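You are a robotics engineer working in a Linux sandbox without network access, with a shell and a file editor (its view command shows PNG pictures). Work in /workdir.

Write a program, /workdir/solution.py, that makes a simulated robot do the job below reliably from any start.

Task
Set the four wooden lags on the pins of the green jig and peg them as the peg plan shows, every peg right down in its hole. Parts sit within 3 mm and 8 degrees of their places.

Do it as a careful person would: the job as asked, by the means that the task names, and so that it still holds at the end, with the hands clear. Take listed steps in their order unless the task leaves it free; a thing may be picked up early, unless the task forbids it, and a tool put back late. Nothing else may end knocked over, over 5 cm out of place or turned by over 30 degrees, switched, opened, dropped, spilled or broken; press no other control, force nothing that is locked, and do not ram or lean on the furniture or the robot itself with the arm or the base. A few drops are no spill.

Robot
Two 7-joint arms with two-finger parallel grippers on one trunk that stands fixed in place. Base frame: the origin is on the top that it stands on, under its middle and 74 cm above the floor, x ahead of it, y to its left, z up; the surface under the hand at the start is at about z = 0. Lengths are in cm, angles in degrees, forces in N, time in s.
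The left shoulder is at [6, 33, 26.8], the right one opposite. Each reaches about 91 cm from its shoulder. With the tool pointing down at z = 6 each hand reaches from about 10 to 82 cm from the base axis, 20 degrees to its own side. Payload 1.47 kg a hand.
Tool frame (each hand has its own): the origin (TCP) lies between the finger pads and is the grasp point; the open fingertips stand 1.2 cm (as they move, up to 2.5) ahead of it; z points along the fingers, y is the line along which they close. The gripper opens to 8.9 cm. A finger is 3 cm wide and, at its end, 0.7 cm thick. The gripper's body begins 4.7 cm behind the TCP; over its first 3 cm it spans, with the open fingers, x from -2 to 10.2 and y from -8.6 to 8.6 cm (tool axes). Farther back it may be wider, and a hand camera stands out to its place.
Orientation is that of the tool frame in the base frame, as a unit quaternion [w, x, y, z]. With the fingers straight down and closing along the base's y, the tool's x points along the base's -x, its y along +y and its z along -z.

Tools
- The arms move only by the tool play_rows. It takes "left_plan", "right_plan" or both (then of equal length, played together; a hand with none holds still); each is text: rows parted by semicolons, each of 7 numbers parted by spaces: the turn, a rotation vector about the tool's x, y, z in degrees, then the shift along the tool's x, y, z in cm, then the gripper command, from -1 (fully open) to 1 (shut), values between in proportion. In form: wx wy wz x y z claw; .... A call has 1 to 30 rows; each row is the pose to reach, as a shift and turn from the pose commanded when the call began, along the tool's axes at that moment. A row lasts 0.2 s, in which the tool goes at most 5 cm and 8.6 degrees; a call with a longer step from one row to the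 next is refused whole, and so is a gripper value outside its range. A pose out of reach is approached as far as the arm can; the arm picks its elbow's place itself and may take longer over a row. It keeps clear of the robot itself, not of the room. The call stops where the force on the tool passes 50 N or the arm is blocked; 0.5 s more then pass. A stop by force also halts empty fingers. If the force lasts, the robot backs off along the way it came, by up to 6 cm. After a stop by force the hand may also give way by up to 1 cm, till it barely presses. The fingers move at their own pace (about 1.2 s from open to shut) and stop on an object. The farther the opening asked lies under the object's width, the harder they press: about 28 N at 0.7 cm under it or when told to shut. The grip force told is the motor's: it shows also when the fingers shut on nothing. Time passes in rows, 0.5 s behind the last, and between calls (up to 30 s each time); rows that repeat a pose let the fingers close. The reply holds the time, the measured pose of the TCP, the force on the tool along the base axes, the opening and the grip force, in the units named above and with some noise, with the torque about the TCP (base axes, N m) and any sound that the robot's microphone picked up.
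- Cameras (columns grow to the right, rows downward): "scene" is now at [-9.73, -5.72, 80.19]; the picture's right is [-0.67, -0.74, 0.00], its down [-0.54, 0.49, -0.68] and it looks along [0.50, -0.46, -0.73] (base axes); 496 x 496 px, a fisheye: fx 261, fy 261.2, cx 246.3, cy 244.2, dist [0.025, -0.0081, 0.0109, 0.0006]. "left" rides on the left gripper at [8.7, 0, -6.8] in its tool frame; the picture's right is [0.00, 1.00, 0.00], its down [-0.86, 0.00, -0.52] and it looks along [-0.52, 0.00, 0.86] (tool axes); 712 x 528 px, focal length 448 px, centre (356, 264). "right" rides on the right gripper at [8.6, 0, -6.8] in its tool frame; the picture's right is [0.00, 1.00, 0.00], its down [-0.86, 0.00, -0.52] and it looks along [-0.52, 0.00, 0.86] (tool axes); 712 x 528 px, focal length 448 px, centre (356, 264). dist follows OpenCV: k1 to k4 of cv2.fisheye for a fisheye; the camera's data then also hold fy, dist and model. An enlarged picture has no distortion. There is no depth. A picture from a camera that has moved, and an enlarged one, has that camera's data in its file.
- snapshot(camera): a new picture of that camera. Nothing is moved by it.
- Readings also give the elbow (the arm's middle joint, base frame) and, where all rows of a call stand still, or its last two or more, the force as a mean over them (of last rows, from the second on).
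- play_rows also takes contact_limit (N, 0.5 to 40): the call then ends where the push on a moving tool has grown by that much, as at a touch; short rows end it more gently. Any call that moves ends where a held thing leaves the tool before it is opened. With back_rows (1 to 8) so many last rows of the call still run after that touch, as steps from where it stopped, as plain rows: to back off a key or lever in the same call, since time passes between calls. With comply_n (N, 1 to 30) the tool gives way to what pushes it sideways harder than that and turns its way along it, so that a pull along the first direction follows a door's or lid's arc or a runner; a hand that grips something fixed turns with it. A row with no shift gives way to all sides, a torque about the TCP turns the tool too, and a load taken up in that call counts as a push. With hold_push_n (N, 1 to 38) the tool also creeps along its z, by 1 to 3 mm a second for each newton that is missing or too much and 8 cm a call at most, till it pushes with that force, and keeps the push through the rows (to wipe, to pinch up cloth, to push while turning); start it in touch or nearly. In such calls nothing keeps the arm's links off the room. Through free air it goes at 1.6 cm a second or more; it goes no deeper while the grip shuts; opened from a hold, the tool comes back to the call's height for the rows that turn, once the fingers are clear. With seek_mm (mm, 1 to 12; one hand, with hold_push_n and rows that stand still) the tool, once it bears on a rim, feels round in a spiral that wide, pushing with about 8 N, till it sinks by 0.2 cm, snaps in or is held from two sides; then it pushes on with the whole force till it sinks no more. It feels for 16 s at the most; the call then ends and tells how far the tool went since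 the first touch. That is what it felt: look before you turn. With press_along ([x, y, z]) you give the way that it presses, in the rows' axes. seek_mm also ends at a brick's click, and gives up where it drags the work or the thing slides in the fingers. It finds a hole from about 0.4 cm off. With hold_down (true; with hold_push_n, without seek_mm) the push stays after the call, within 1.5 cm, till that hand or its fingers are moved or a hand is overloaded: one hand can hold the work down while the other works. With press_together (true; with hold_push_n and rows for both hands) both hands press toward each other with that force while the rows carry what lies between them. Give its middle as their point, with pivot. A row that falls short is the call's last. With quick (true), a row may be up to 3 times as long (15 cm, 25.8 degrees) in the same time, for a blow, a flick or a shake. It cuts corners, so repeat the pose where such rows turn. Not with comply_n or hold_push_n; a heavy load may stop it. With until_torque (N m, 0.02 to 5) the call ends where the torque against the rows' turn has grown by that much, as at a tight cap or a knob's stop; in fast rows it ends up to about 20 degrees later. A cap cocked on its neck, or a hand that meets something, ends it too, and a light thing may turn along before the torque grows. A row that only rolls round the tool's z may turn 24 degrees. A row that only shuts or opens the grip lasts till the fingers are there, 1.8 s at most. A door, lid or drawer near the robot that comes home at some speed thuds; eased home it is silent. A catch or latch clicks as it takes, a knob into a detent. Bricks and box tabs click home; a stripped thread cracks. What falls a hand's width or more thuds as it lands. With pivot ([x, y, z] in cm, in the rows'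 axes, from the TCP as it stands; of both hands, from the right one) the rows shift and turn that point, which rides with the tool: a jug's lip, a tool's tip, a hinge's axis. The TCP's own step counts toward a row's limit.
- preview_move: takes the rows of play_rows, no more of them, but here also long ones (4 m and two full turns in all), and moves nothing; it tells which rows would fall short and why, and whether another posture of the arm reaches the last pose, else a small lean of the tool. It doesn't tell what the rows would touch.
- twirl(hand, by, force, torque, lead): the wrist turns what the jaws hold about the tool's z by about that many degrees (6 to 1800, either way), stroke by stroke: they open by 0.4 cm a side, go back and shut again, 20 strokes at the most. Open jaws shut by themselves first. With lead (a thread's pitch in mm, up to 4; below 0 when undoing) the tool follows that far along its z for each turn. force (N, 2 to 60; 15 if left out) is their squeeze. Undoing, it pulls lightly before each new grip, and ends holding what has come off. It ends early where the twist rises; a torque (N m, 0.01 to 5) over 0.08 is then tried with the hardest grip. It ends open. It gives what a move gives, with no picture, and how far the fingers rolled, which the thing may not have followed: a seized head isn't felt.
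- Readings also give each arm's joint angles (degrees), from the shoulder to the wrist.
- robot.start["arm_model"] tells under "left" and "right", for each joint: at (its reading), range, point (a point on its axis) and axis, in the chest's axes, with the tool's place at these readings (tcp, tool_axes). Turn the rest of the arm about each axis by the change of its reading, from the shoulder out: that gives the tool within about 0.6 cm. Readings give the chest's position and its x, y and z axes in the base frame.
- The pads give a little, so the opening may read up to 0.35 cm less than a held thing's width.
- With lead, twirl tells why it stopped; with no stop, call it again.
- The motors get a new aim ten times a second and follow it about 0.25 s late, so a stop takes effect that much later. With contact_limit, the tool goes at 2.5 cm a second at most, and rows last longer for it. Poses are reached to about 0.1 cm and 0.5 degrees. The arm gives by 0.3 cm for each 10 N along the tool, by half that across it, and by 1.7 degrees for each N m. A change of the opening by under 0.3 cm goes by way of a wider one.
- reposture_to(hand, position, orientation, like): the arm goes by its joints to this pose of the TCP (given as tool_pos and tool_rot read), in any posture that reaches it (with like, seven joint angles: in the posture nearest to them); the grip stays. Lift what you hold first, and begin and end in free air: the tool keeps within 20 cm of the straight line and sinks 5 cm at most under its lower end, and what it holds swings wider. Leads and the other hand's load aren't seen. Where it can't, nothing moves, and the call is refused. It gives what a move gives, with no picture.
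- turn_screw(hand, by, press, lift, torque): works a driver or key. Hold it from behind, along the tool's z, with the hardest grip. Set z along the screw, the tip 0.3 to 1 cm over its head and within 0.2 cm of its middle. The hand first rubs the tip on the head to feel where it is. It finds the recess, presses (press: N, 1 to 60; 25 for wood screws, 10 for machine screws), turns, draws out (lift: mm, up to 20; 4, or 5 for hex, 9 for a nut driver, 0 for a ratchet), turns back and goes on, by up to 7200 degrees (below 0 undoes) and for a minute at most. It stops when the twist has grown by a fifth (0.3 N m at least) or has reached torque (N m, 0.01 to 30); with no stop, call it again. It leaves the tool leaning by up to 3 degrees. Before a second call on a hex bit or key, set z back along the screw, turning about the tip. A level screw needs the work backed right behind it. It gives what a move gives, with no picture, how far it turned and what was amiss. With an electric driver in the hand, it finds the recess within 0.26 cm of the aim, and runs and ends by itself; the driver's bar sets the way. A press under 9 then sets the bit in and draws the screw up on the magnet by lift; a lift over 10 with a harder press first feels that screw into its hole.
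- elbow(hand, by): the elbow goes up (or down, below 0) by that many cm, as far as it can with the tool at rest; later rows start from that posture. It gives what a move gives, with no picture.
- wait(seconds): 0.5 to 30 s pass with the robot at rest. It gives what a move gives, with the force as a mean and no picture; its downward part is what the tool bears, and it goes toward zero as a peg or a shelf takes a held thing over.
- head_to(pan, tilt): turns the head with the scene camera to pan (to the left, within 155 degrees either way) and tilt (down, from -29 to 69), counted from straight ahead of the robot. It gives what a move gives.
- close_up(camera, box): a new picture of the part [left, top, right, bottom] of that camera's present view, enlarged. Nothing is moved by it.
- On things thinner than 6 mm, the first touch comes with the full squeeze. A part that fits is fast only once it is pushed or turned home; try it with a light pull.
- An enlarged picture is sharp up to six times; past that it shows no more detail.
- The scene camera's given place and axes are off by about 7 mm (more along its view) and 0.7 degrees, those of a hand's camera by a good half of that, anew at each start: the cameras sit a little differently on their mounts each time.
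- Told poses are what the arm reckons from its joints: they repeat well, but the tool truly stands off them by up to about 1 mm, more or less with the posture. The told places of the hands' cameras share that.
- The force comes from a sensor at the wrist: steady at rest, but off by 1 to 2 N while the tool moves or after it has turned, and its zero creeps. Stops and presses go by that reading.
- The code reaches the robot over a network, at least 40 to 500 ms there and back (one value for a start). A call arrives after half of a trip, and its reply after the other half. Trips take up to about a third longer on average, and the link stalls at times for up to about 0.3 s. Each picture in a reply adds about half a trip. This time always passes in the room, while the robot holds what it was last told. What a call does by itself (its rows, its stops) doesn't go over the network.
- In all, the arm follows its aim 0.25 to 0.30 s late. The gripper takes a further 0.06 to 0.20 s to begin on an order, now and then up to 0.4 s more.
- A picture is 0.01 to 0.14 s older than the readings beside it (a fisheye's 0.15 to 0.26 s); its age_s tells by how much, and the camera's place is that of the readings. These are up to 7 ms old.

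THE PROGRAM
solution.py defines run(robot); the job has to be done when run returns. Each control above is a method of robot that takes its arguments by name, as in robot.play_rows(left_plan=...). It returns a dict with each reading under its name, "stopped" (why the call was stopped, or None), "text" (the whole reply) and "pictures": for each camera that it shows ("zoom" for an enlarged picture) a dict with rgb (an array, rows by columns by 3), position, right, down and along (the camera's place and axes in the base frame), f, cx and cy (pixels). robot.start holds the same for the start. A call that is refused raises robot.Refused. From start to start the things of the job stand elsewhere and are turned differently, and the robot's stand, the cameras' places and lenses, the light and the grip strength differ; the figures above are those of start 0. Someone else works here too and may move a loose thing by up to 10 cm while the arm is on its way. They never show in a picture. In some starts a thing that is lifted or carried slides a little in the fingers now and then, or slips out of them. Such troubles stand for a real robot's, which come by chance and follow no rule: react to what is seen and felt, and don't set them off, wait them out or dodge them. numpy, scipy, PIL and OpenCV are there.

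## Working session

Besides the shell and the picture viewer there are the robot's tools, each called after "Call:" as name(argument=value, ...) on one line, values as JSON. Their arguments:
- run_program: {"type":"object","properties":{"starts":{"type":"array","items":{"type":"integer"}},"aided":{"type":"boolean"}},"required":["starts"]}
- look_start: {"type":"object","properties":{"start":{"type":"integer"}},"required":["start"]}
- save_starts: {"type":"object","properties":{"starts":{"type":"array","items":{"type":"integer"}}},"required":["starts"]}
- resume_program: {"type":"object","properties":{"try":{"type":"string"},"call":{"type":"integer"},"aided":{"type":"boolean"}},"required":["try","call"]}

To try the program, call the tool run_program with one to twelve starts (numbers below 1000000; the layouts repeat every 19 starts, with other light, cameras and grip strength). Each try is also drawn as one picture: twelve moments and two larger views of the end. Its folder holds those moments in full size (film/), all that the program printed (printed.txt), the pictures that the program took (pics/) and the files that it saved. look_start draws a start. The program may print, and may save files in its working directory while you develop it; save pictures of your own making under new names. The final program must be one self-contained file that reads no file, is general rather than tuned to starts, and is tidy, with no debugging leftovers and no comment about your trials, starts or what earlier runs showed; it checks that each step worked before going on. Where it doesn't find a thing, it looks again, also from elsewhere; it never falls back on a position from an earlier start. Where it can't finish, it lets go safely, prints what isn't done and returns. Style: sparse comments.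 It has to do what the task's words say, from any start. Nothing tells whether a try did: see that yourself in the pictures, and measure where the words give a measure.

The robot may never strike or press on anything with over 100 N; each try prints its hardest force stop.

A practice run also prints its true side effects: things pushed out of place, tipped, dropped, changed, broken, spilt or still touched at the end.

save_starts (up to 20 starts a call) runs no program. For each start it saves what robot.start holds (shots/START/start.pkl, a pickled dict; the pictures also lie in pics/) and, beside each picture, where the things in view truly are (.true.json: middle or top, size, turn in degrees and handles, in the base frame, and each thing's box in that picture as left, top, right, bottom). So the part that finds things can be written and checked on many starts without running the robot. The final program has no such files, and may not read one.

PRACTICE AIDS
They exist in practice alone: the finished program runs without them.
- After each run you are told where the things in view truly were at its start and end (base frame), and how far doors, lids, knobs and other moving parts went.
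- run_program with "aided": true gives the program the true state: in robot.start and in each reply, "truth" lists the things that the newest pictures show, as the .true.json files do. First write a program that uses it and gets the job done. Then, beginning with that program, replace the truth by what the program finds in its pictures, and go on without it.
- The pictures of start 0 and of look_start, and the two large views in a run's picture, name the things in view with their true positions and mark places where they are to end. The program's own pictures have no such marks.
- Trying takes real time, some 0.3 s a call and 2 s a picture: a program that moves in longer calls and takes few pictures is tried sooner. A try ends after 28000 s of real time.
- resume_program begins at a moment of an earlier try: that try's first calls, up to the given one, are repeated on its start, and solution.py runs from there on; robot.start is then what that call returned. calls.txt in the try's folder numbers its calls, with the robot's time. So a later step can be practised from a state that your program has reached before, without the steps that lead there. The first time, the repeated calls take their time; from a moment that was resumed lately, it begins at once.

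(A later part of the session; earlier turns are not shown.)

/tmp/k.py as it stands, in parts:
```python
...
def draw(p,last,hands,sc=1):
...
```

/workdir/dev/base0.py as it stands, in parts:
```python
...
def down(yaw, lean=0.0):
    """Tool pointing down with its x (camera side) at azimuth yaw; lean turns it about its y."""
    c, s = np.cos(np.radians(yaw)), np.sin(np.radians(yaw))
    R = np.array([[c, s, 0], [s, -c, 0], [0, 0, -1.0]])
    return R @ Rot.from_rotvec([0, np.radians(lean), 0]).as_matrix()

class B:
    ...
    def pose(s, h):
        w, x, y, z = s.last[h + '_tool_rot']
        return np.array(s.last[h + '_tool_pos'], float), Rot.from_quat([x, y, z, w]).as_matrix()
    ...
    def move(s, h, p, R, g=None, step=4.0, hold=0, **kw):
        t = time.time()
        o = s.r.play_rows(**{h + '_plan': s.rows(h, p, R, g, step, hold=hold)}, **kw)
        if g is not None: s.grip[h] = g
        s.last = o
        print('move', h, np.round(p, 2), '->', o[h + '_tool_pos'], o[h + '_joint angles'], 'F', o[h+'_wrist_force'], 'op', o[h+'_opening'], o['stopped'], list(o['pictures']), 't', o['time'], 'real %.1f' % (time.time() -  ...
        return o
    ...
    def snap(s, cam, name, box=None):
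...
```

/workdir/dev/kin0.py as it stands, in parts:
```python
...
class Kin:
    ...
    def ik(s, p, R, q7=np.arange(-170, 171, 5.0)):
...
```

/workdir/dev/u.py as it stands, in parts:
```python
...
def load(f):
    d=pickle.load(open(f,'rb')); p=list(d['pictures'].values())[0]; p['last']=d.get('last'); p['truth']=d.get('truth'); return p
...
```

Call:
run_program(starts=[0,10])

```text
start 0: the program ran to its end; ended at 65 s after 56 calls; force stops 0; side effects: lag peg is still touched; picture: runs/005_start0/film.png
truly, at the start (base frame, cm): dobby lag middle [8.2, -15.8, 0.7], turned -84.0 degrees; black peg middle [13.0, -60.5, 2.2], turned -90.0 degrees; black peg middle [13.0, -64.5, 2.2], turned -90.0 degrees; black peg middle [13.0, -68.5, 2.2], turned -90.0 degrees; red peg middle [29.0, -64.5, 2.2], turned -90.0 degrees; dobby lag middle [18.1, -14.0, 0.7], turned -93.0 degrees; black peg middle [17.0, -60.5, 2.2], turned -90.0 degrees; black peg middle [17.0, -64.5, 2.2], turned -90.0 degrees; black peg middle [17.0, -68.5, 2.2], turned -90.0 degrees; dobby lag middle [25.7, -18.2, 0.7], turned -91.0 degrees; black peg middle [21.0, -60.5, 2.2], turned -90.0 degrees; black peg middle [21.0, -64.5, 2.2], turned -90.0 degrees; black peg middle [21.0, -68.5, 2.2], turned -90.0 degrees; dobby lag middle [33.9, -24.4, 0.7], turned -72.0 degrees; black peg middle [25.0, -60.5, 2.2], turned -90.0 degrees; black peg middle [25.0, -64.5, 2.2], turned -90.0 degrees
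truly, at the end (base frame, cm): dobby lag middle [8.2, -15.8, 0.7], turned -84.0 degrees; black peg middle [13.0, -60.5, 2.2], turned -90.0 degrees; black peg middle [13.0, -64.5, 2.2], turned -90.0 degrees; black peg middle [13.0, -68.5, 2.2], turned -90.0 degrees; red peg middle [29.0, -64.5, 2.2], turned -90.0 degrees; dobby lag middle [18.1, -14.0, 0.7], turned -93.0 degrees; black peg middle [17.0, -60.5, 2.2], turned -90.0 degrees; black peg middle [17.0, -64.5, 2.2], turned -90.0 degrees; black peg middle [17.0, -68.5, 2.2], turned -90.0 degrees; dobby lag middle [25.7, -18.2, 0.7], turned -91.0 degrees; black peg middle [21.0, -60.5, 2.2], turned -90.0 degrees; black peg middle [21.0, -64.5, 2.2], turned -90.0 degrees; black peg middle [21.0, -68.5, 2.2], turned -90.0 degrees; dobby lag middle [33.9, -24.4, 0.7], turned -72.0 degrees; black peg middle [25.0, -60.6, 7.3], turned -90.0 degrees; black peg middle [25.0, -64.5, 2.2], turned -90.0 degrees
ped in row 9 (right hand): the force on the tool changed by as much as was asked; the commanded pose now lies on the row's line, as far along as the tool got [] t 54.4 real 3.0
TEST 0 0.15 [0.   0.05 0.03] [-0.09, 0.09, 0.01] ["right joints allow a turn about the tool's z of", 'stopped in row 9 (right hand)']
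move right [ 25.   -61.31   6.98] -> [25.03, -61.18, 6.97] [-63.0, 19.6, -3.1, 122.1, 16.3, 76.6, -165.9] F [-0.2, -0.3, 0.0] op 1.27 None [] t 55.2 real 1.1
move right [ 25.   -61.31   4.78] -> [25.02, -61.22, 5.21] [-63.2, 22.1, -3.0, 122.0, 16.9, 74.6, -166.6] F [-0.1, 0.5, 0.7] op 1.27 stopped in row 9 (right hand): the force on the tool changed by as much as was asked; the commanded pose now lies on the row's line, as far along as the tool got [] t 57.8 real 2.6
TEST 0 -0.15 [ 0.02 -0.06  0.03] [0.0, 0.03, 0.03] ["right joints allow a turn about the tool's z of", 'stopped in row 9 (right hand)']
move right [ 25.   -60.86   6.98] -> [24.96, -60.89, 7.01] [-63.0, 18.8, -3.2, 123.2, 16.5, 76.0, -165.8] F [0.0, 0.0, 0.1] op 1.27 None [] t 58.8 real 2.2
move right [ 25.   -60.86   4.78] -> [25.01, -61.02, 5.21] [-62.9, 21.5, -3.0, 122.7, 16.7, 74.0, -166.7] F [-0.2, -2.8, 0.3] op 1.27 stopped in row 9 (right hand): the force on the tool changed by as much as was asked; the commanded pose now lies on the row's line, as far along as the tool got [] t 61.4 real 3.7
TEST 0 0.3 [0.01 0.14 0.03] [-0.09, 0.0, 0.0] ["right joints allow a turn about the tool's z of", 'stopped in row 9 (right hand)']
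move right [ 25.   -61.46   6.98] -> [25.02, -61.3, 6.93] [-63.0, 20.0, -3.3, 121.6, 16.4, 77.0, -165.5] F [0.0, 0.1, -0.1] op 1.27 None [] t 62.2 real 1.1
move right [ 25.   -61.46   4.78] -> [25.02, -61.34, 6.52] [-63.1, 20.3, -3.3, 122.0, 16.6, 76.0, -166.1] F [-0.2, 0.2, 0.9] op 1.27 stopped in row 5 (right hand): the force on the tool changed by as much as was asked; the commanded pose now lies on the row's line, as far along as the tool got [] t 63.7 real 1.8
TEST 0 -0.3 [ 0.02 -0.18  1.34] [-0.04, 0.02, 0.01] ["right joints allow a turn about the tool's z of", 'stopped in row 5 (right hand)']
move right [ 25.   -61.16  10.38] -> [24.98, -61.23, 10.44] [-63.0, 15.5, -3.5, 121.2, 15.7, 81.3, -164.7] F [0.1, 0.0, 0.3] op 1.27 None [] t 65.1 real 2.6
snap p4z ['stopped', 'text', '3.52 times; it has an f, cx and cy of its own', 'pictures'] real 1.0
snap lz2 ['stopped', 'text', '4.40 times; it has an f, cx and cy of its own', 'pictures'] real 0.9
96.1594340801239

start 10: the program ran to its end; ended at 73 s after 56 calls; force stops 1, the hardest at 50 N; side effects: lag peg is still touched; picture: runs/005_start10/film.png
truly, at the start (base frame, cm): dobby lag middle [10.9, -9.1, 0.7], turned -94.0 degrees; black peg middle [13.0, -60.5, 2.2], turned -90.0 degrees; black peg middle [13.0, -64.5, 2.2], turned -90.0 degrees; black peg middle [13.0, -68.5, 2.2], turned -90.0 degrees; red peg middle [29.0, -64.5, 2.2], turned -90.0 degrees; dobby lag middle [17.9, -12.2, 0.7], turned -81.0 degrees; black peg middle [17.0, -60.5, 2.2], turned -90.0 degrees; black peg middle [17.0, -64.5, 2.2], turned -90.0 degrees; black peg middle [17.0, -68.5, 2.2], turned -90.0 degrees; dobby lag middle [24.3, -17.5, 0.7], turned -94.0 degrees; black peg middle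 [21.0, -60.5, 2.2], turned -90.0 degrees; black peg middle [21.0, -64.5, 2.2], turned -90.0 degrees; black peg middle [21.0, -68.5, 2.2], turned -90.0 degrees; dobby lag middle [31.9, -12.9, 0.7], turned -94.0 degrees; black peg middle [25.0, -60.5, 2.2], turned -90.0 degrees; black peg middle [25.0, -64.5, 2.2], turned -90.0 degrees
truly, at the end (base frame, cm): dobby lag middle [10.9, -9.1, 0.7], turned -94.0 degrees; black peg middle [13.0, -60.5, 2.2], turned -90.0 degrees; black peg middle [13.0, -64.5, 2.2], turned -90.0 degrees; black peg middle [13.0, -68.5, 2.2], turned -90.0 degrees; red peg middle [29.0, -64.5, 2.2], turned -90.0 degrees; dobby lag middle [17.9, -12.2, 0.7], turned -81.0 degrees; black peg middle [17.0, -60.5, 2.2], turned -90.0 degrees; black peg middle [17.0, -64.5, 2.2], turned -90.0 degrees; black peg middle [17.0, -68.5, 2.2], turned -90.0 degrees; dobby lag middle [24.3, -17.5, 0.7], turned -94.0 degrees; black peg middle [21.0, -60.5, 2.2], turned -90.0 degrees; black peg middle [21.0, -64.5, 2.2], turned -90.0 degrees; black peg middle [21.0, -68.5, 2.2], turned -90.0 degrees; dobby lag middle [31.9, -12.9, 0.7], turned -94.0 degrees; black peg middle [24.9, -60.6, 7.3], turned -90.0 degrees; black peg middle [25.0, -64.5, 2.2], turned -90.0 degrees
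as asked; the commanded pose now lies on the row's line, as far along as the tool got [] t 60.9 real 1.6
TEST 0 0.15 [0.21 0.06 1.32] [-0.02, -0.02, -0.02] ["right joints allow a turn about the tool's z of", 'stops so far', 'stopped in row 5 (right hand)']
move right [ 25.   -61.31   6.98] -> [24.92, -61.24, 6.94] [-63.6, 19.6, -2.7, 122.0, 16.1, 76.6, -165.7] F [0.2, 0.0, 0.3] op 1.28 None [] t 61.8 real 1.5
move right [ 25.   -61.31   4.78] -> [25.04, -61.2, 5.19] [-63.7, 21.9, -2.5, 122.2, 16.9, 74.4, -166.5] F [-0.6, 1.1, 0.5] op 1.28 stopped in row 9 (right hand): the force on the tool changed by as much as was asked; the commanded pose now lies on the row's line, as far along as the tool got [] t 64.5 real 3.4
TEST 0 -0.15 [ 0.04 -0.04  0.01] [0.04, 0.01, -0.01] ["right joints allow a turn about the tool's z of", 'stops so far', 'stopped in row 9 (right hand)']
move right [ 25.   -60.86   6.98] -> [24.98, -60.9, 6.99] [-63.3, 18.7, -2.7, 123.3, 16.4, 75.8, -165.5] F [-0.1, 0.7, -0.5] op 1.28 None [] t 65.4 real 2.1
move right [ 25.   -60.86   4.78] -> [25.02, -61.02, 5.22] [-63.3, 21.5, -2.5, 122.8, 16.4, 73.9, -166.3] F [0.7, -2.1, 0.1] op 1.28 stopped in row 9 (right hand): the force on the tool changed by as much as was asked; the commanded pose now lies on the row's line, as far along as the tool got [] t 68.0 real 2.9
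TEST 0 0.3 [0.02 0.14 0.04] [-0.08, -0.04, 0.0] ["right joints allow a turn about the tool's z of", 'stops so far', 'stopped in row 9 (right hand)']
move right [ 25.   -61.46   6.98] -> [25.02, -61.31, 6.94] [-63.6, 20.2, -2.8, 121.4, 16.4, 77.2, -165.6] F [0.4, 0.5, 0.5] op 1.28 None [] t 69.0 real 0.9
move right [ 25.   -61.46   4.78] -> [24.99, -61.35, 6.5] [-63.7, 20.6, -2.8, 121.7, 16.6, 76.3, -166.2] F [-0.4, 0.0, 0.5] op 1.28 stopped in row 5 (right hand): the force on the tool changed by as much as was asked; the commanded pose now lies on the row's line, as far along as the tool got [] t 70.6 real 1.4
TEST 0 -0.3 [-0.01 -0.19  1.32] [0.04, -0.01, -0.02] ["right joints allow a turn about the tool's z of", 'stops so far', 'stopped in row 5 (right hand)']
move right [ 25.   -61.16  10.38] -> [24.99, -61.18, 10.34] [-63.1, 15.6, -3.0, 121.2, 15.2, 81.2, -164.0] F [-0.2, -0.2, -0.4] op 1.28 None [] t 72.1 real 2.4
snap p4z ['stopped', 'text', '3.52 times; it has an f, cx and cy of its own', 'pictures'] real 1.0
snap lz2 ['stopped', 'text', '4.40 times; it has an f, cx and cy of its own', 'pictures'] real 1.2
103.38003492355347
```

```bash
cd /workdir; for s in 0 10; do grep -v '^snap\|^left_\|^right_\|^chest\|^head' runs/005_start$s/printed.txt | sed 's/\["right joints.*//;s/the force on the tool changed.*got//' | awk '/^TEST/||NR<22' | cut -c1-210; done; cat > dev/show.py <<'E'
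import sys; sys.path.insert(0,'/workdir/dev')
from u import *
d=sys.argv[1]; cols=int(sys.argv[2]); sc=float(sys.argv[3])
ims=[cv2.resize(load(f'{d}/{k}.pkl')['rgb'],(712,528)) for k in sys.argv[4:]]
while len(ims)%cols: ims.append(ims[0]*0)
M=np.vstack([np.hstack(ims[i:i+cols]) for i in range(0,len(ims),cols)])
Image.fromarray(cv2.resize(M,None,fx=sc,fy=sc,interpolation=cv2.INTER_AREA)).save('/workdir/v/a.png')
E
python3 dev/show.py runs/005_start0 3 0.8 p0 p1 p3 p3z l0 lz j0 jz1 ../005_start10/j0
```

```text
1797979784.4359574
REFUSED it found no way there; nothing moved [ -70.  -30.   57.  140.  107.  149. -115.]
rp right [ 24.35 -46.72  16.69] [24.36, -46.72, 16.69] [ -57.5  -18.6    8.9  145.7   13.2   82.4 -165. ] [-53.6, -18.3, 5.2, 145.7, 12.3, 82.3, -164.0] None t 6.0 real 4.8 []
rp right [ 23.69 -53.9    5.69] [23.7, -53.86, 5.66] [ -84.3    5.1   26.1  143.4   10.3   61.3 -165. ] [-82.0, 5.1, 23.9, 143.4, 10.4, 61.3, -165.1] None t 7.5 real 1.2 []
rp right [ 23.   -39.96   5.69] [22.98, -39.92, 5.63] [ -45.6  -18.4    0.6  168.6   26.3   55.8 -155. ] [-43.2, -18.1, -2.0, 168.5, 25.5, 55.5, -154.6] None t 9.5 real 1.6 []
rp right [ 23.  -40.7  17.2] [23.01, -40.74, 17.2] [ -25.1  -63.8    0.7  170.7    0.7   73.1 -115. ] [-24.2, -63.8, -0.5, 170.8, -0.3, 73.0, -114.4] None t 11.4 real 1.7 []
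rp right [ 24.3 -44.   17.2] [24.25, -43.99, 17.2] [-29.7 -54.6  -1.2 167.5  -1.1  67.1 -30. ] [-28.9, -54.3, -2.2, 167.3, -1.8, 67.2, -29.3] None t 14.1 real 2.5 []
rp right [ 25.  -47.3  17.2] [25.0, -47.34, 17.18] [-34.2 -47.   -2.7 164.1  -2.2  62.8  55. ] [-34.4, -46.7, -2.6, 164.0, -2.1, 62.8, 54.8] None t 16.6 real 1.8 []
rp right [ 22.31 -65.9    9.69] [22.3, -65.92, 9.66] [ -73.1   13.2    1.2  123.5   14.5   71.8 -160. ] [-71.0, 13.2, -1.0, 123.5, 14.8, 71.8, -160.3] None t 21.8 real 4.0 []
rp right [ 25.   -61.16   8.38] [25.04, -61.12, 8.4] [ -64.1   17.8   -2.1  121.9   15.9   78.4 -165. ] [-63.4, 17.8, -2.7, 121.8, 15.9, 78.5, -164.9] None t 22.9 real 1.0 []
move right [ 25.   -61.16   8.38] -> [24.92, -61.18, 8.35] [-63.8, 17.7, -2.8, 122.2, 16.3, 78.2, -165.5] F [-0.7, 0.2, 0.1] op 2.67 None [] t 24.5 real 1.4
move right [ 25.   -61.16   5.18] -> [25.06, -61.15, 5.12] [-63.4, 21.8, -2.6, 122.4, 16.6, 74.0, -166.0] F [0.2, 0.1, 0.2] op 2.67 None [] t 26.5 real 1.7
move right [ 25.06 -61.15   5.12] -> [25.02, -61.14, 5.24] [-63.4, 21.7, -2.6, 122.5, 16.6, 74.1, -165.9] F [0.0, -0.1, 0.3] op 1.27 None [] t 28.7 real 2.1
time: 28.7
right joints allow a turn about the tool's z of: [360.0, -10.0]
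move right [ 25.   -61.16  10.38] -> [25.0, -61.21, 10.3] [-63.5, 15.8, -3.0, 121.0, 15.7, 81.4, -164.7] F [0.3, 0.0, -0.1] op 1.27 None [] t 30.6 real 2.2
rp left [ 25 -35  16] [24.94, -35.0, 15.97] [  72.5   32.2   -3.   108.3  150.6   44.3 -160. ] [71.9, 32.2, -2.4, 108.2, 150.3, 44.0, -160.1] None t 34.5 real 4.5 []
move left [ 25 -43   7] -> [25.07, -43.14, 7.42] [74.4, 55.3, -2.5, 83.3, 154.0, 42.0, -161.0] F [-1.2, -1.2, 4.1] op 8.88 None [] t 36.1 real 3.0
move right [ 25.   -61.16   6.98] -> [24.98, -61.12, 7.01] [-63.4, 19.4, -2.9, 122.3, 16.6, 76.5, -165.8] F [0.0, 0.1, -0.2] op 1.27 None [] t 37.1 real 1.2
move right [ 25.   -61.16   4.78] -> [25.01, -61.17, 5.21] [-63.4, 21.7, -2.8, 122.5, 16.9, 74.1, -166.5] F [-0.1, 0.1, 0.9] op 1.27 stopped in row 9 (right hand):  [] t 39.6 real 3.5
TEST 0 0 [ 0.01 -0.01  0.03] [0.01, 0.01, 0.0] 
TEST 0.1 0 [ 0.06 -0.    0.04] [0.01, 0.02, -0.02] 
TEST 0.2 0 [ 0.27 -0.08  1.35] [0.0, 0.0, 0.0] 
TEST -0.2 0 [-0.13  0.01  0.04] [0.01, -0.03, 0.0] 
TEST 0.3 0 [ 0.28 -0.02  1.33] [-0.04, 0.01, 0.0] 
TEST 0 0.15 [0.   0.05 0.03] [-0.09, 0.09, 0.01] 
TEST 0 -0.15 [ 0.02 -0.06  0.03] [0.0, 0.03, 0.03] 
TEST 0 0.3 [0.01 0.14 0.03] [-0.09, 0.0, 0.0] 
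TEST 0 -0.3 [ 0.02 -0.18  1.34] [-0.04, 0.02, 0.01] 
1797979786.3128486
REFUSED it found no way there; nothing moved [ -70.  -30.   57.  140.  107.  149. -115.]
rp right [ 24.35 -46.72  16.69] [24.35, -46.66, 16.7] [ -57.4  -18.6    8.8  145.7   13.2   82.5 -165. ] [-53.5, -18.6, 5.2, 145.9, 12.4, 82.1, -164.1] None t 6.4 real 4.5 []
rp right [ 23.69 -53.9    5.69] [23.66, -53.86, 5.71] [ -84.4    5.1   26.2  143.4   10.3   61.4 -165. ] [-74.2, 4.8, 16.1, 143.3, 11.2, 61.6, -165.9] None t 8.4 real 1.3 []
rp right [ 23.   -39.96   5.69] [23.02, -39.98, 5.66] [ -45.5  -18.4    0.6  168.6   26.3   55.9 -155. ] [-43.2, -18.6, -1.7, 168.8, 25.5, 55.3, -154.2] None t 10.5 real 1.4 []
rp right [ 23.  -40.7  17.2] [22.96, -40.67, 17.2] [ -25.1  -63.8    0.7  170.7    0.6   73.1 -115. ] [-23.9, -64.1, -0.3, 170.8, -0.3, 73.1, -113.8] None t 12.9 real 1.8 []
rp right [ 24.3 -44.   17.2] [24.31, -43.99, 17.23] [-29.7 -54.6  -1.3 167.4  -1.2  67.1 -30. ] [-28.9, -54.3, -2.1, 167.3, -1.8, 67.2, -29.3] None t 16.1 real 2.3 []
rp right [ 25.  -47.3  17.2] [24.96, -47.3, 17.19] [-34.1 -47.   -2.8 164.1  -2.3  62.9  55. ] [-34.6, -47.1, -2.6, 164.2, -2.0, 62.8, 54.6] None t 18.9 real 2.2 []
rp right [ 22.31 -65.9    9.69] [22.3, -65.94, 9.72] [ -73.2   13.2    1.2  123.5   14.5   71.8 -160. ] [-71.9, 13.3, -0.2, 123.3, 14.8, 72.1, -160.3] None t 24.6 real 5.4 []
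rp right [ 25.   -61.16   8.38] [24.96, -61.16, 8.37] [ -64.2   17.8   -2.1  121.9   15.9   78.4 -165. ] [-64.0, 17.6, -2.3, 122.1, 15.9, 78.2, -164.9] None t 26.0 real 1.0 []
move right [ 25.   -61.16   8.38] -> [25.05, -61.16, 8.36] [-64.0, 18.0, -2.2, 121.7, 15.8, 78.6, -164.9] F [0.1, -1.0, 1.4] op 2.67 None [] t 27.7 real 1.3
move right [ 25.   -61.16   5.18] -> [25.0, -61.13, 5.19] [-63.9, 21.9, -2.1, 122.3, 16.3, 74.3, -166.1] F [-0.7, 0.6, -0.5] op 2.67 None [] t 30.0 real 2.0
move right [ 25.   -61.13   5.19] -> [24.99, -61.14, 5.2] [-64.1, 22.0, -2.1, 122.2, 16.5, 74.4, -166.6] F [-0.2, 0.6, 0.0] op 1.28 None [] t 32.2 real 1.9
time: 32.2
right joints allow a turn about the tool's z of: [360.0, -10.0]
move right [ 25.   -61.16  10.38] -> [25.02, -61.12, 10.46] [-63.9, 15.3, -2.5, 121.3, 15.7, 81.2, -164.0] F [-0.4, 0.8, -0.9] op 1.28 None [] t 34.5 real 2.5
rp left [ 25 -35  16] [24.94, -35.04, 15.94] [  72.5   32.2   -3.1  108.3  150.6   44.3 -160. ] [71.8, 32.3, -2.2, 108.2, 150.9, 44.3, -160.6] None t 38.9 real 4.7 []
move left [ 25 -43   7] -> [24.91, -42.51, 7.33] [74.1, 54.1, -2.2, 85.1, 153.3, 41.9, -160.8] F [0.5, -0.4, 0.6] op 8.87 stopped in row 3 (left hand): the force on the tool passed its limit at 50 N (the readin
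move right [ 25.   -61.16   6.98] -> [25.02, -61.17, 6.94] [-63.8, 19.6, -2.4, 122.1, 16.3, 76.5, -165.3] F [-0.4, 0.8, -0.9] op 1.28 None [] t 42.0 real 1.0
move right [ 25.   -61.16   4.78] -> [25.03, -61.15, 5.23] [-63.6, 21.8, -2.3, 122.4, 16.3, 74.2, -166.2] F [-0.6, 0.4, 0.6] op 1.28 stopped in row 9 (right hand):  [] t 44.8 real 3.4
TEST 0 0 [0.03 0.01 0.05] [0.0, -0.03, -0.01] 
TEST 0.1 0 [ 0.06 -0.03  0.02] [0.0, 0.01, 0.0] 
TEST 0.2 0 [ 0.25 -0.05  1.32] [-0.02, 0.03, 0.02] 
TEST -0.2 0 [-0.07 -0.02  0.03] [-0.01, -0.03, 0.0] 
TEST 0.3 0 [ 0.09 -0.02  0.05] [0.06, 0.11, 0.02] 
TEST 0 0.15 [0.21 0.06 1.32] [-0.02, -0.02, -0.02] 
TEST 0 -0.15 [ 0.04 -0.04  0.01] [0.04, 0.01, -0.01] 
TEST 0 0.3 [0.02 0.14 0.04] [-0.08, -0.04, 0.0] 
TEST 0 -0.3 [-0.01 -0.19  1.32] [0.04, -0.01, -0.02] 
```

View /workdir/v/a.png

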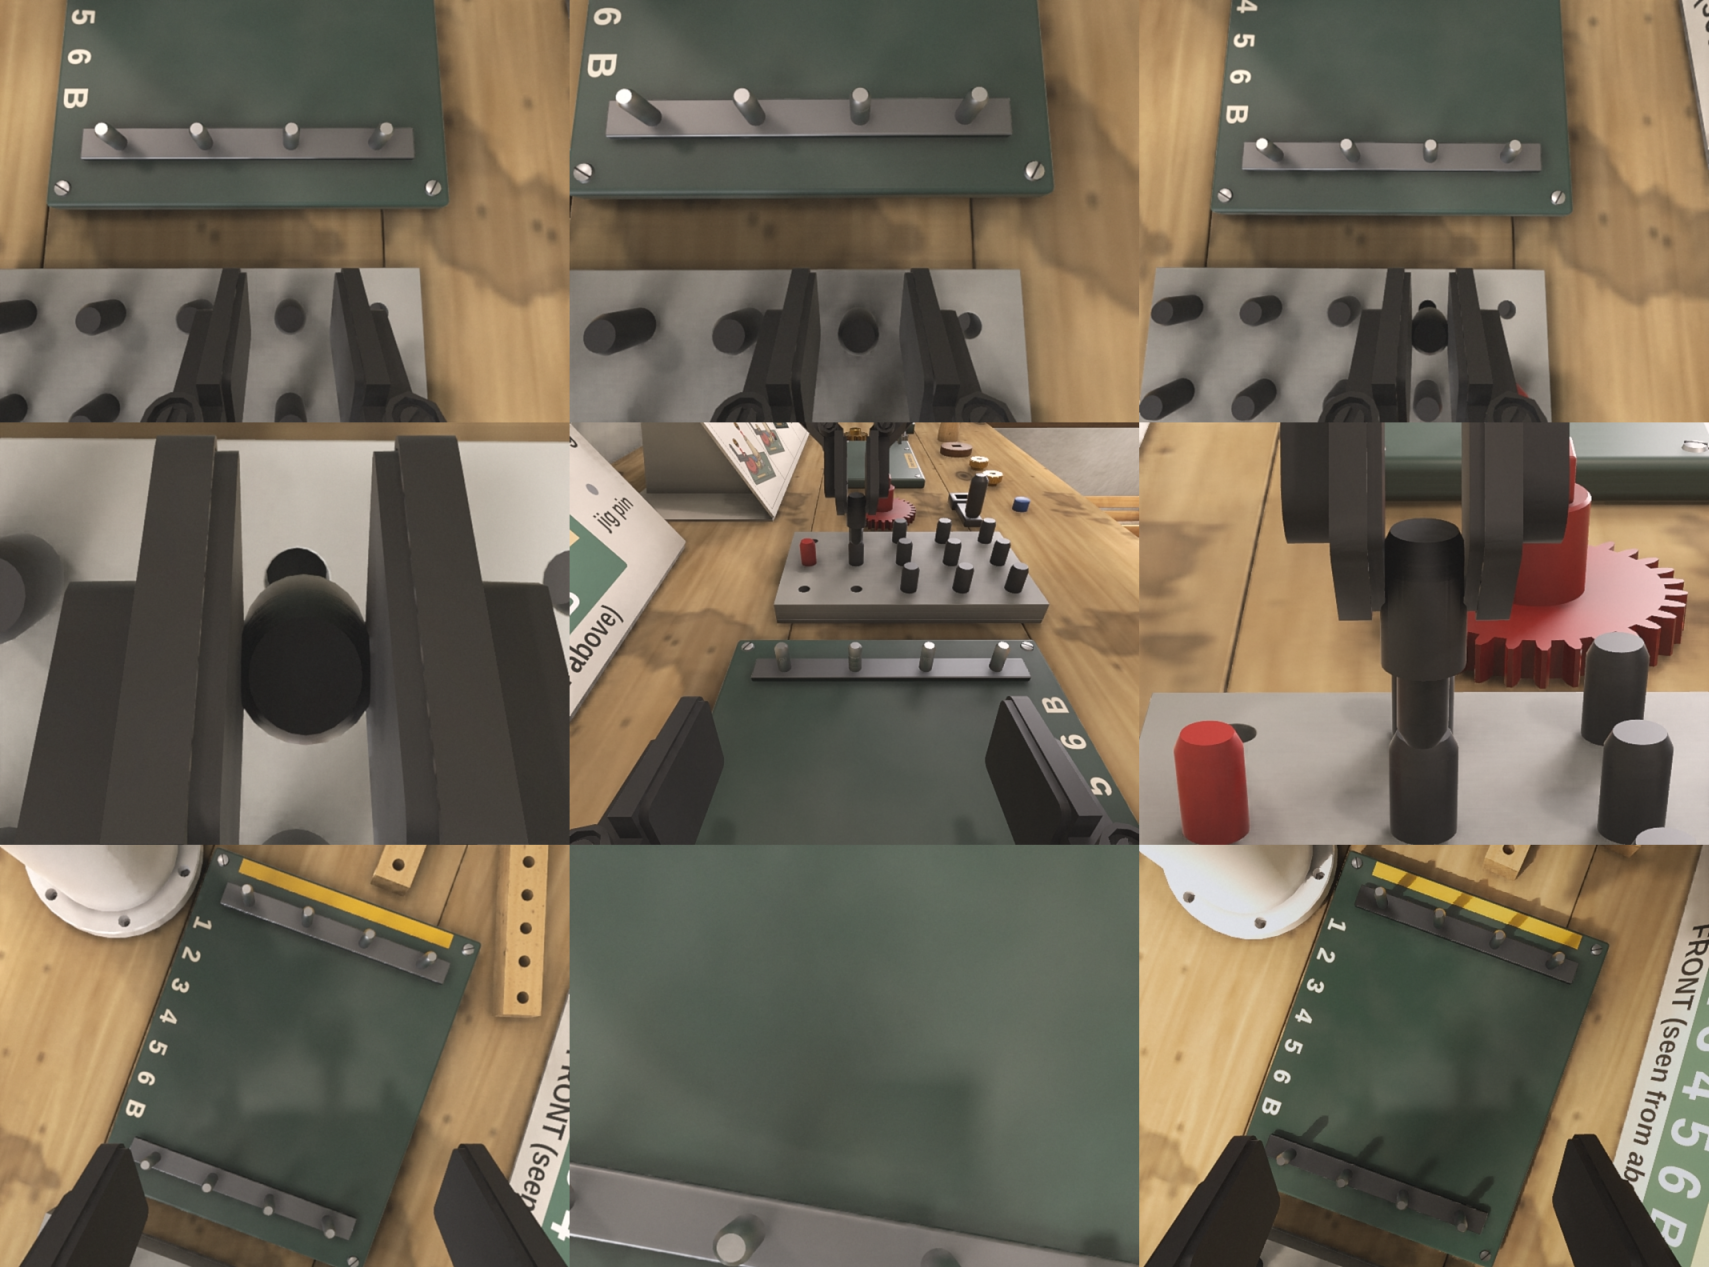

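```bash
cd /workdir; cat > dev/probe_common.py <<'E'
def tools(robot):
    b = B(robot); K={h:Kin(robot.start,h) for h in ('left','right')}
    def rp(h,p,R,flip=False,j3=0):
        q=K[h].ik(np.array(p,float),R,np.arange(-172,173,1.0))
        q=q[(q[:,5]<0)==flip]
        if not len(q): print('noik'); return
        q=q[np.argmin(abs(q[:,2]-j3))]
        try:
            o=robot.reposture_to(hand=h,position=list(map(float,p)),orientation=list(map(float,np.roll(Rot.from_matrix(R).as_quat(),1))),like=list(map(float,q)))
        except robot.Refused as e:
            print('REFUSED',e,q.round()); return
        b.last=o
        print('rp',h,np.round(p,2),q.round(1),o[h+'_joint angles'],o['stopped'],'t',o['time'])
        return o
    def cam(c,hd,a=31):
        R=down(hd,a); return np.array(c)-R@[8.7,0,-6.8],R
    def grip(top,hd,a=40,dip=1.5):
        R=down(hd,a); f=np.array([np.cos(np.radians(hd)),np.sin(np.radians(hd)),0])
        return np.array(top)-[0,0,dip]-0.2*f-R@[-1.5,0,2.5],R
    return b,K,rp,cam,grip
E
cat dev/base0.py dev/kin0.py dev/probe_common.py > solution.py; cat >> solution.py <<'E'
def run(robot):
    b,K,rp,cam,grip=tools(robot)
    b.move('left',[40,10,36],down(-110))
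    b.move('left',[36,8,42],down(-112,110)); b.snap('left','arm0')
    for i,v in enumerate([([23,-43,27],110,31),([23,-32,24],90,0),([25,-56,24],-90,0),([10,-75,24],-90,0)]):
        rp('right',*cam(*v)); b.snap('left','arm%d'%(i+1)); b.snap('scene','sc%d'%(i+1))
    log=[]
    for g,a,hd,p0,p1 in [(0.7,40,90,[22,-36,6.5],[10,-36,6.5]),(0,40,90,[22,-36,6.5],[10,-36,6.5]),(0.7,40,90,[18,-41,6.5],[10,-41,6.5]),(0.7,40,120,[20,-33,6.5],[10,-33,6.5]),(0.7,40,155,[20,-33,6.5],[10,-33,6.5]),(0.7,30,155,[22,-33,6.5],[10,-33,6.5]),(0.7,40,90,[20.7,-36,6.5],[20.7,-20,6.5]),(0.7,40,-90,[22,-30,6.5],[10,-30,6.5]),(0.7,40,-90,[20.7,-30,6.5],[20.7,-46,6.5]),(0.7,31,-90,[20.7,-30,6.5],[20.7,-46,6.5])]:
        if hd==-90 and b.last['right_joint angles'][6]<0:
            b.move('left',[40,30,42],down(-90,60))
            rp('right',[30,-30,20],down(60)); rp('right',[30,-28,20],down(-90))
        if not rp('right',*grip(np.add(p0,[0,0,5]),hd,a)): continue
        b.move('right',*grip(p0,hd,a),g,hold=5)
        n=int(np.linalg.norm(np.subtract(p1,p0))/0.6)
        pts=[grip(np.add(p0,np.subtract(p1,p0)*k/n),hd,a)[0] for k in range(1,n+1)]
        P,R=b.pose('right')
        rows=';'.join(' '.join('%.3f'%v for v in [0,0,0,*(R.T@(p-P)),g]) for p in pts)
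        t=robot.preview_move(right_plan=rows)['text']
        import re
        m=re.search(r'row (\d+)',t); k=int(m.group(1)) if m else n+1
        print('SCAN',g,a,hd,'last ok',np.add(p0,np.subtract(p1,p0)*(k-1)/n).round(1),t[t.find('('):][:70])
        if k>1:
            b.move('right',pts[k-2],down(hd,a),step=1); log.append((g,b.last['right_joint angles']))
        b.move('right',*grip(np.add(p0,[2,0,5]),hd,a))
    pickle.dump(log,open('log.pkl','wb'))
E
```

```text
(no output)
```

Call:
run_program(starts=[0])

```text
start 0: the program ran to its end; ended at 100 s after 68 calls; force stops 0; side effects: none; picture: runs/006_start0/film.png
truly, at the start (base frame, cm): dobby lag middle [8.2, -15.8, 0.7], turned -84.0 degrees; black peg middle [13.0, -60.5, 2.2], turned -90.0 degrees; black peg middle [13.0, -64.5, 2.2], turned -90.0 degrees; black peg middle [13.0, -68.5, 2.2], turned -90.0 degrees; red peg middle [29.0, -64.5, 2.2], turned -90.0 degrees; dobby lag middle [18.1, -14.0, 0.7], turned -93.0 degrees; black peg middle [17.0, -60.5, 2.2], turned -90.0 degrees; black peg middle [17.0, -64.5, 2.2], turned -90.0 degrees; black peg middle [17.0, -68.5, 2.2], turned -90.0 degrees; dobby lag middle [25.7, -18.2, 0.7], turned -91.0 degrees; black peg middle [21.0, -60.5, 2.2], turned -90.0 degrees; black peg middle [21.0, -64.5, 2.2], turned -90.0 degrees; black peg middle [21.0, -68.5, 2.2], turned -90.0 degrees; dobby lag middle [33.9, -24.4, 0.7], turned -72.0 degrees; black peg middle [25.0, -60.5, 2.2], turned -90.0 degrees; black peg middle [25.0, -64.5, 2.2], turned -90.0 degrees
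truly, at the end (base frame, cm): dobby lag middle [8.2, -15.8, 0.7], turned -84.0 degrees; black peg middle [13.0, -60.5, 2.2], turned -90.0 degrees; black peg middle [13.0, -64.5, 2.2], turned -90.0 degrees; black peg middle [13.0, -68.5, 2.2], turned -90.0 degrees; red peg middle [29.0, -64.5, 2.2], turned -90.0 degrees; dobby lag middle [18.1, -14.0, 0.7], turned -93.0 degrees; black peg middle [17.0, -60.5, 2.2], turned -90.0 degrees; black peg middle [17.0, -64.5, 2.2], turned -90.0 degrees; black peg middle [17.0, -68.5, 2.2], turned -90.0 degrees; dobby lag middle [25.7, -18.2, 0.7], turned -91.0 degrees; black peg middle [21.0, -60.5, 2.2], turned -90.0 degrees; black peg middle [21.0, -64.5, 2.2], turned -90.0 degrees; black peg middle [21.0, -68.5, 2.2], turned -90.0 degrees; dobby lag middle [33.9, -24.4, 0.7], turned -72.0 degrees; black peg middle [25.0, -60.5, 2.2], turned -90.0 degrees; black peg middle [25.0, -64.5, 2.2], turned -90.0 degrees
.1, -0.4, 0.3] op 8.88 None [] t 70.4 real 2.8
rp right [ 30 -30  20] [ 6.900e+00 -4.750e+01  2.000e-01  1.597e+02  1.000e-01  6.780e+01
 -5.300e+01] [6.6, -47.6, 0.5, 159.9, 0.5, 67.5, -53.1] None t 72.8
rp right [ 30 -28  20] [ 12.1 -46.6  -0.3 159.3  -0.2  67.3 102. ] [13.4, -46.6, -1.4, 159.3, -1.2, 67.3, 103.0] None t 76.7
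rp right [ 22.   -29.34  12.88] [ 50.1 -31.6  -0.9 166.  -25.6  79.4 152. ] [46.9, -31.7, 2.5, 166.1, -24.3, 78.7, 150.7] None t 78.4
move right [ 22.   -29.34   7.88] -> [22.03, -29.34, 7.88] [44.7, -21.3, 2.9, 168.8, -27.3, 66.4, 155.9] F [-0.5, 0.3, -0.4] op 1.36 None [] t 80.7 real 1.7
SCAN 0.7 40 -90 last ok [ 16.6 -30.    6.5] (row 10: the arm would meet the robot's body; short by 0.3 cm and 0.0 
move right [ 16.6  -29.34   7.88] -> [16.53, -29.42, 7.86] [54.2, -29.9, 6.7, 174.6, -17.3, 71.4, 159.5] F [-0.2, 0.5, 0.3] op 1.36 None [] t 82.5 real 1.5
move right [ 24.   -29.34  12.88] -> [24.06, -29.38, 12.91] [44.0, -28.1, 1.3, 163.8, -27.0, 76.6, 149.3] F [-0.6, 0.2, -0.1] op 1.36 None [] t 83.9 real 1.9
rp right [ 20.7  -29.34  12.88] [ 51.9 -33.9  -0.  167.3 -23.7  80.8 153. ] [48.7, -34.1, 3.2, 167.5, -22.4, 80.2, 151.6] None t 84.8
move right [ 20.7  -29.34   7.88] -> [20.69, -29.29, 7.93] [46.7, -23.3, 3.9, 170.3, -25.0, 67.6, 156.6] F [-0.5, 0.4, 0.4] op 1.36 None [] t 86.9 real 1.5
SCAN 0.7 40 -90 last ok [ 20.7 -42.9   6.5] (row 22: joint 2, 4 at its end (1 is at the shoulder); short by 0.8 cm
move right [ 20.7  -42.27   7.88] -> [20.85, -42.08, 7.86] [79.0, -116.1, -77.2, 181.2, -90.2, 154.2, 160.4] F [-0.1, 0.1, -0.1] op 1.36 None [] t 90.2 real 2.8
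move right [ 22.7  -29.34  12.88] -> [22.51, -29.46, 12.71] [101.2, -46.1, -52.2, 162.2, -45.5, 98.8, 175.4] F [-0.6, 0.4, 0.3] op 1.36 None [] t 91.7 real 2.2
rp right [ 20.7  -29.8   12.92] [ 46.5 -46.5  -0.7 171.8 -21.9  78.9 145. ] [45.3, -46.4, 0.4, 171.9, -21.2, 78.6, 144.2] None t 93.6
move right [ 20.7  -29.8    7.92] -> [20.77, -29.71, 7.95] [43.2, -36.3, 1.1, 176.0, -23.8, 64.8, 149.0] F [-0.4, 0.6, 0.2] op 1.36 None [] t 95.6 real 1.6
SCAN 0.7 31 -90 last ok [ 20.7 -40.5   6.5] (row 18: joint 2, 4 at its end (1 is at the shoulder); short by 0.7 cm
move right [ 20.7  -40.26   7.92] -> [20.84, -40.15, 7.96] [74.1, -115.7, -70.4, 181.0, -82.5, 144.7, 156.9] F [-0.2, 0.5, 0.1] op 1.36 None [] t 98.6 real 2.6
move right [ 22.7  -29.8   12.92] -> [22.51, -29.9, 12.79] [97.6, -64.6, -52.3, 165.4, -50.7, 105.3, 175.3] F [-0.4, 0.4, 0.3] op 1.36 None [] t 99.8 real 1.1
```

```bash
cd /workdir; grep -A1 'SCAN\|REFUSED\|noik' runs/006_start0/printed.txt | grep -v '^--' | cut -c1-150; cat > dev/sph0.py <<'E'
def chain(a, b, r, n): return [(*(np.array(a) + (np.array(b) - a) * t), r) for t in np.linspace(0, 1, n)]
BALLS = [
 [(0,0,-8,4.6),(0,-1,-3,4.8),(0,-1.5,0,4.9),(0,2,0,4.9)],
 [(0,6,0,5.3),(0,7,5,5.0),(0,7,10,4.8),(0,4,13,4.8),(0,0,13,4.6),(0,0,18,4.5)],
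 [(0,0,23,4.5),(2.5,1,26.5,4.6),(5.25,2,29.3,4.6),(5.25,-3,29.3,4.6)],
 [(0,-6.5,0,4.6),(-3.5,-6.5,3.5,4.2),(-6.5,-6,7.5,4.2),(-7.75,-3.5,11,4.3),(-7.75,0,14,4.3)],
 chain((0,0,-16),(0,0,-7),4.2,3)+[(0,4,-2,4.2),(0,4,0,4.2)],
 [(0,0,0,3.8),(-4,0,0,4),(-7.6,0,-1,4.2),(-7.6,0,3,4.2),(-7.6,0,7,4.2)],
 [],
 [(0,2,-12,4),(0,-2,-12,4),(0,2.7,-8,3.3),(0,-2.7,-8,3.3),(0,4,-4.8,1.8),(0,-4,-4.8,1.8),(-3.5,0,-10,2.6),(8.7,0,-7.7,2.5),(6,0,-10,1.5),(0,0,-2,2.5)]]
TRUNK=[(0,0,2,4.4),(3,0,10,3.2),(-2,0,10,3.2)]+chain((-1,0,12),(-16,0,75),2.2,14)+[b for y in (33,-33) for b in chain((6,y,2),(6,y,16),4.6,5)]
E
sed -n '/^import sys; sys.path/,/return im/p' /tmp/k.py > dev/drawarm.py
cat > dev/drawarm2.py <<'E'
ims=[]
for k in 'arm1 arm2 arm3 arm4'.split():
    p=load(f'runs/006_start0/{k}.pkl'); ims.append(draw(p,p['last'],['right']))
for k in 'sc1 sc4'.split():
    p=load(f'runs/006_start0/{k}.pkl'); ims.append(draw(p,p['last'],['right'],2.2)[150:678,330:1042])
Image.fromarray(np.vstack([np.hstack(ims[:3]),np.hstack(ims[3:])])).save('v/a.png')
E
cat dev/base0.py dev/kin0.py dev/sph0.py dev/drawarm.py dev/drawarm2.py > /tmp/k2.py; python3 /tmp/k2.py
```

```text
SCAN 0.7 40 90 last ok [ 16.  -36.    6.5] (row 11: the arm would meet the robot's body; short by 0.8 cm and 0.0 
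move right [ 16.   -36.66   7.88] -> [16.25, -36.71, 7.88] [-56.5, -30.0, -4.6, 174.5, 17.4, 72.0, -160.8] F [-0.5, 0.2, 0.1] op 1.36 None [] t 28.9 r
SCAN 0 40 90 last ok [ 17.8 -36.    6.5] (row 8: the arm would meet the robot's body; short by 0.5 cm and 0.0 d
move right [ 17.8  -36.66   7.88] -> [17.76, -36.62, 7.87] [-53.1, -28.1, -4.1, 173.4, 20.3, 70.5, -159.3] F [-0.8, 0.0, 0.2] op 4.48 None [] t 34.7 r
SCAN 0.7 40 90 last ok [ 12.5 -41.    6.5] (row 10: the arm would meet the robot's body; short by 0.5 cm and 0.0 
move right [ 12.46 -41.66   7.88] -> [12.5, -41.65, 7.85] [-64.2, -21.2, -11.1, 168.0, 7.2, 71.9, -168.2] F [-0.5, 0.2, 0.1] op 1.36 None [] t 40.9 re
SCAN 0.7 40 120 last ok [ 16.9 -33.    6.5] (row 6: the arm would meet the robot's body; short by 0.5 cm and 0.0 d
move right [ 17.2  -33.57   7.88] -> [17.18, -33.6, 7.88] [-30.0, -25.0, -6.1, 171.0, 14.2, 71.5, -163.7] F [-0.5, 0.1, 0.2] op 1.36 None [] t 47.0 re
SCAN 0.7 40 155 last ok [ 16.9 -33.    6.5] (row 6: the arm would meet the robot's body; short by 0.7 cm and 0.0 d
move right [ 17.47 -33.28   7.88] -> [17.56, -33.33, 7.84] [-12.2, -17.9, -2.5, 165.2, 6.3, 72.1, -173.4] F [0.1, -0.1, 0.2] op 1.36 None [] t 52.7 re
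SCAN 0.7 30 155 last ok [ 17.8 -33.    6.5] (row 8: the arm would meet the robot's body; short by 0.5 cm and 0.0 d
move right [ 17.94 -33.06   7.92] -> [17.95, -33.01, 7.89] [-10.2, -30.9, -2.0, 171.7, 6.0, 68.6, -170.3] F [0.0, 0.0, 0.3] op 1.36 None [] t 58.5 rea
SCAN 0.7 40 90 last ok [ 20.7 -25.5   6.5] (row 18: the arm would meet the robot's body; short by 0.5 cm and 0.0 
move right [ 20.7  -26.2    7.88] -> [20.74, -26.31, 7.92] [7.6, -107.7, -105.5, 181.1, -65.2, 97.9, -71.6] F [-0.4, -0.1, 0.4] op 1.36 None [] t 67.0
SCAN 0.7 40 -90 last ok [ 16.6 -30.    6.5] (row 10: the arm would meet the robot's body; short by 0.3 cm and 0.0 
move right [ 16.6  -29.34   7.88] -> [16.53, -29.42, 7.86] [54.2, -29.9, 6.7, 174.6, -17.3, 71.4, 159.5] F [-0.2, 0.5, 0.3] op 1.36 None [] t 82.5 rea
SCAN 0.7 40 -90 last ok [ 20.7 -42.9   6.5] (row 22: joint 2, 4 at its end (1 is at the shoulder); short by 0.8 cm
move right [ 20.7  -42.27   7.88] -> [20.85, -42.08, 7.86] [79.0, -116.1, -77.2, 181.2, -90.2, 154.2, 160.4] F [-0.1, 0.1, -0.1] op 1.36 None [] t 90.
SCAN 0.7 31 -90 last ok [ 20.7 -40.5   6.5] (row 18: joint 2, 4 at its end (1 is at the shoulder); short by 0.7 cm
move right [ 20.7  -40.26   7.92] -> [20.84, -40.15, 7.96] [74.1, -115.7, -70.4, 181.0, -82.5, 144.7, 156.9] F [-0.2, 0.5, 0.1] op 1.36 None [] t 98.6
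```

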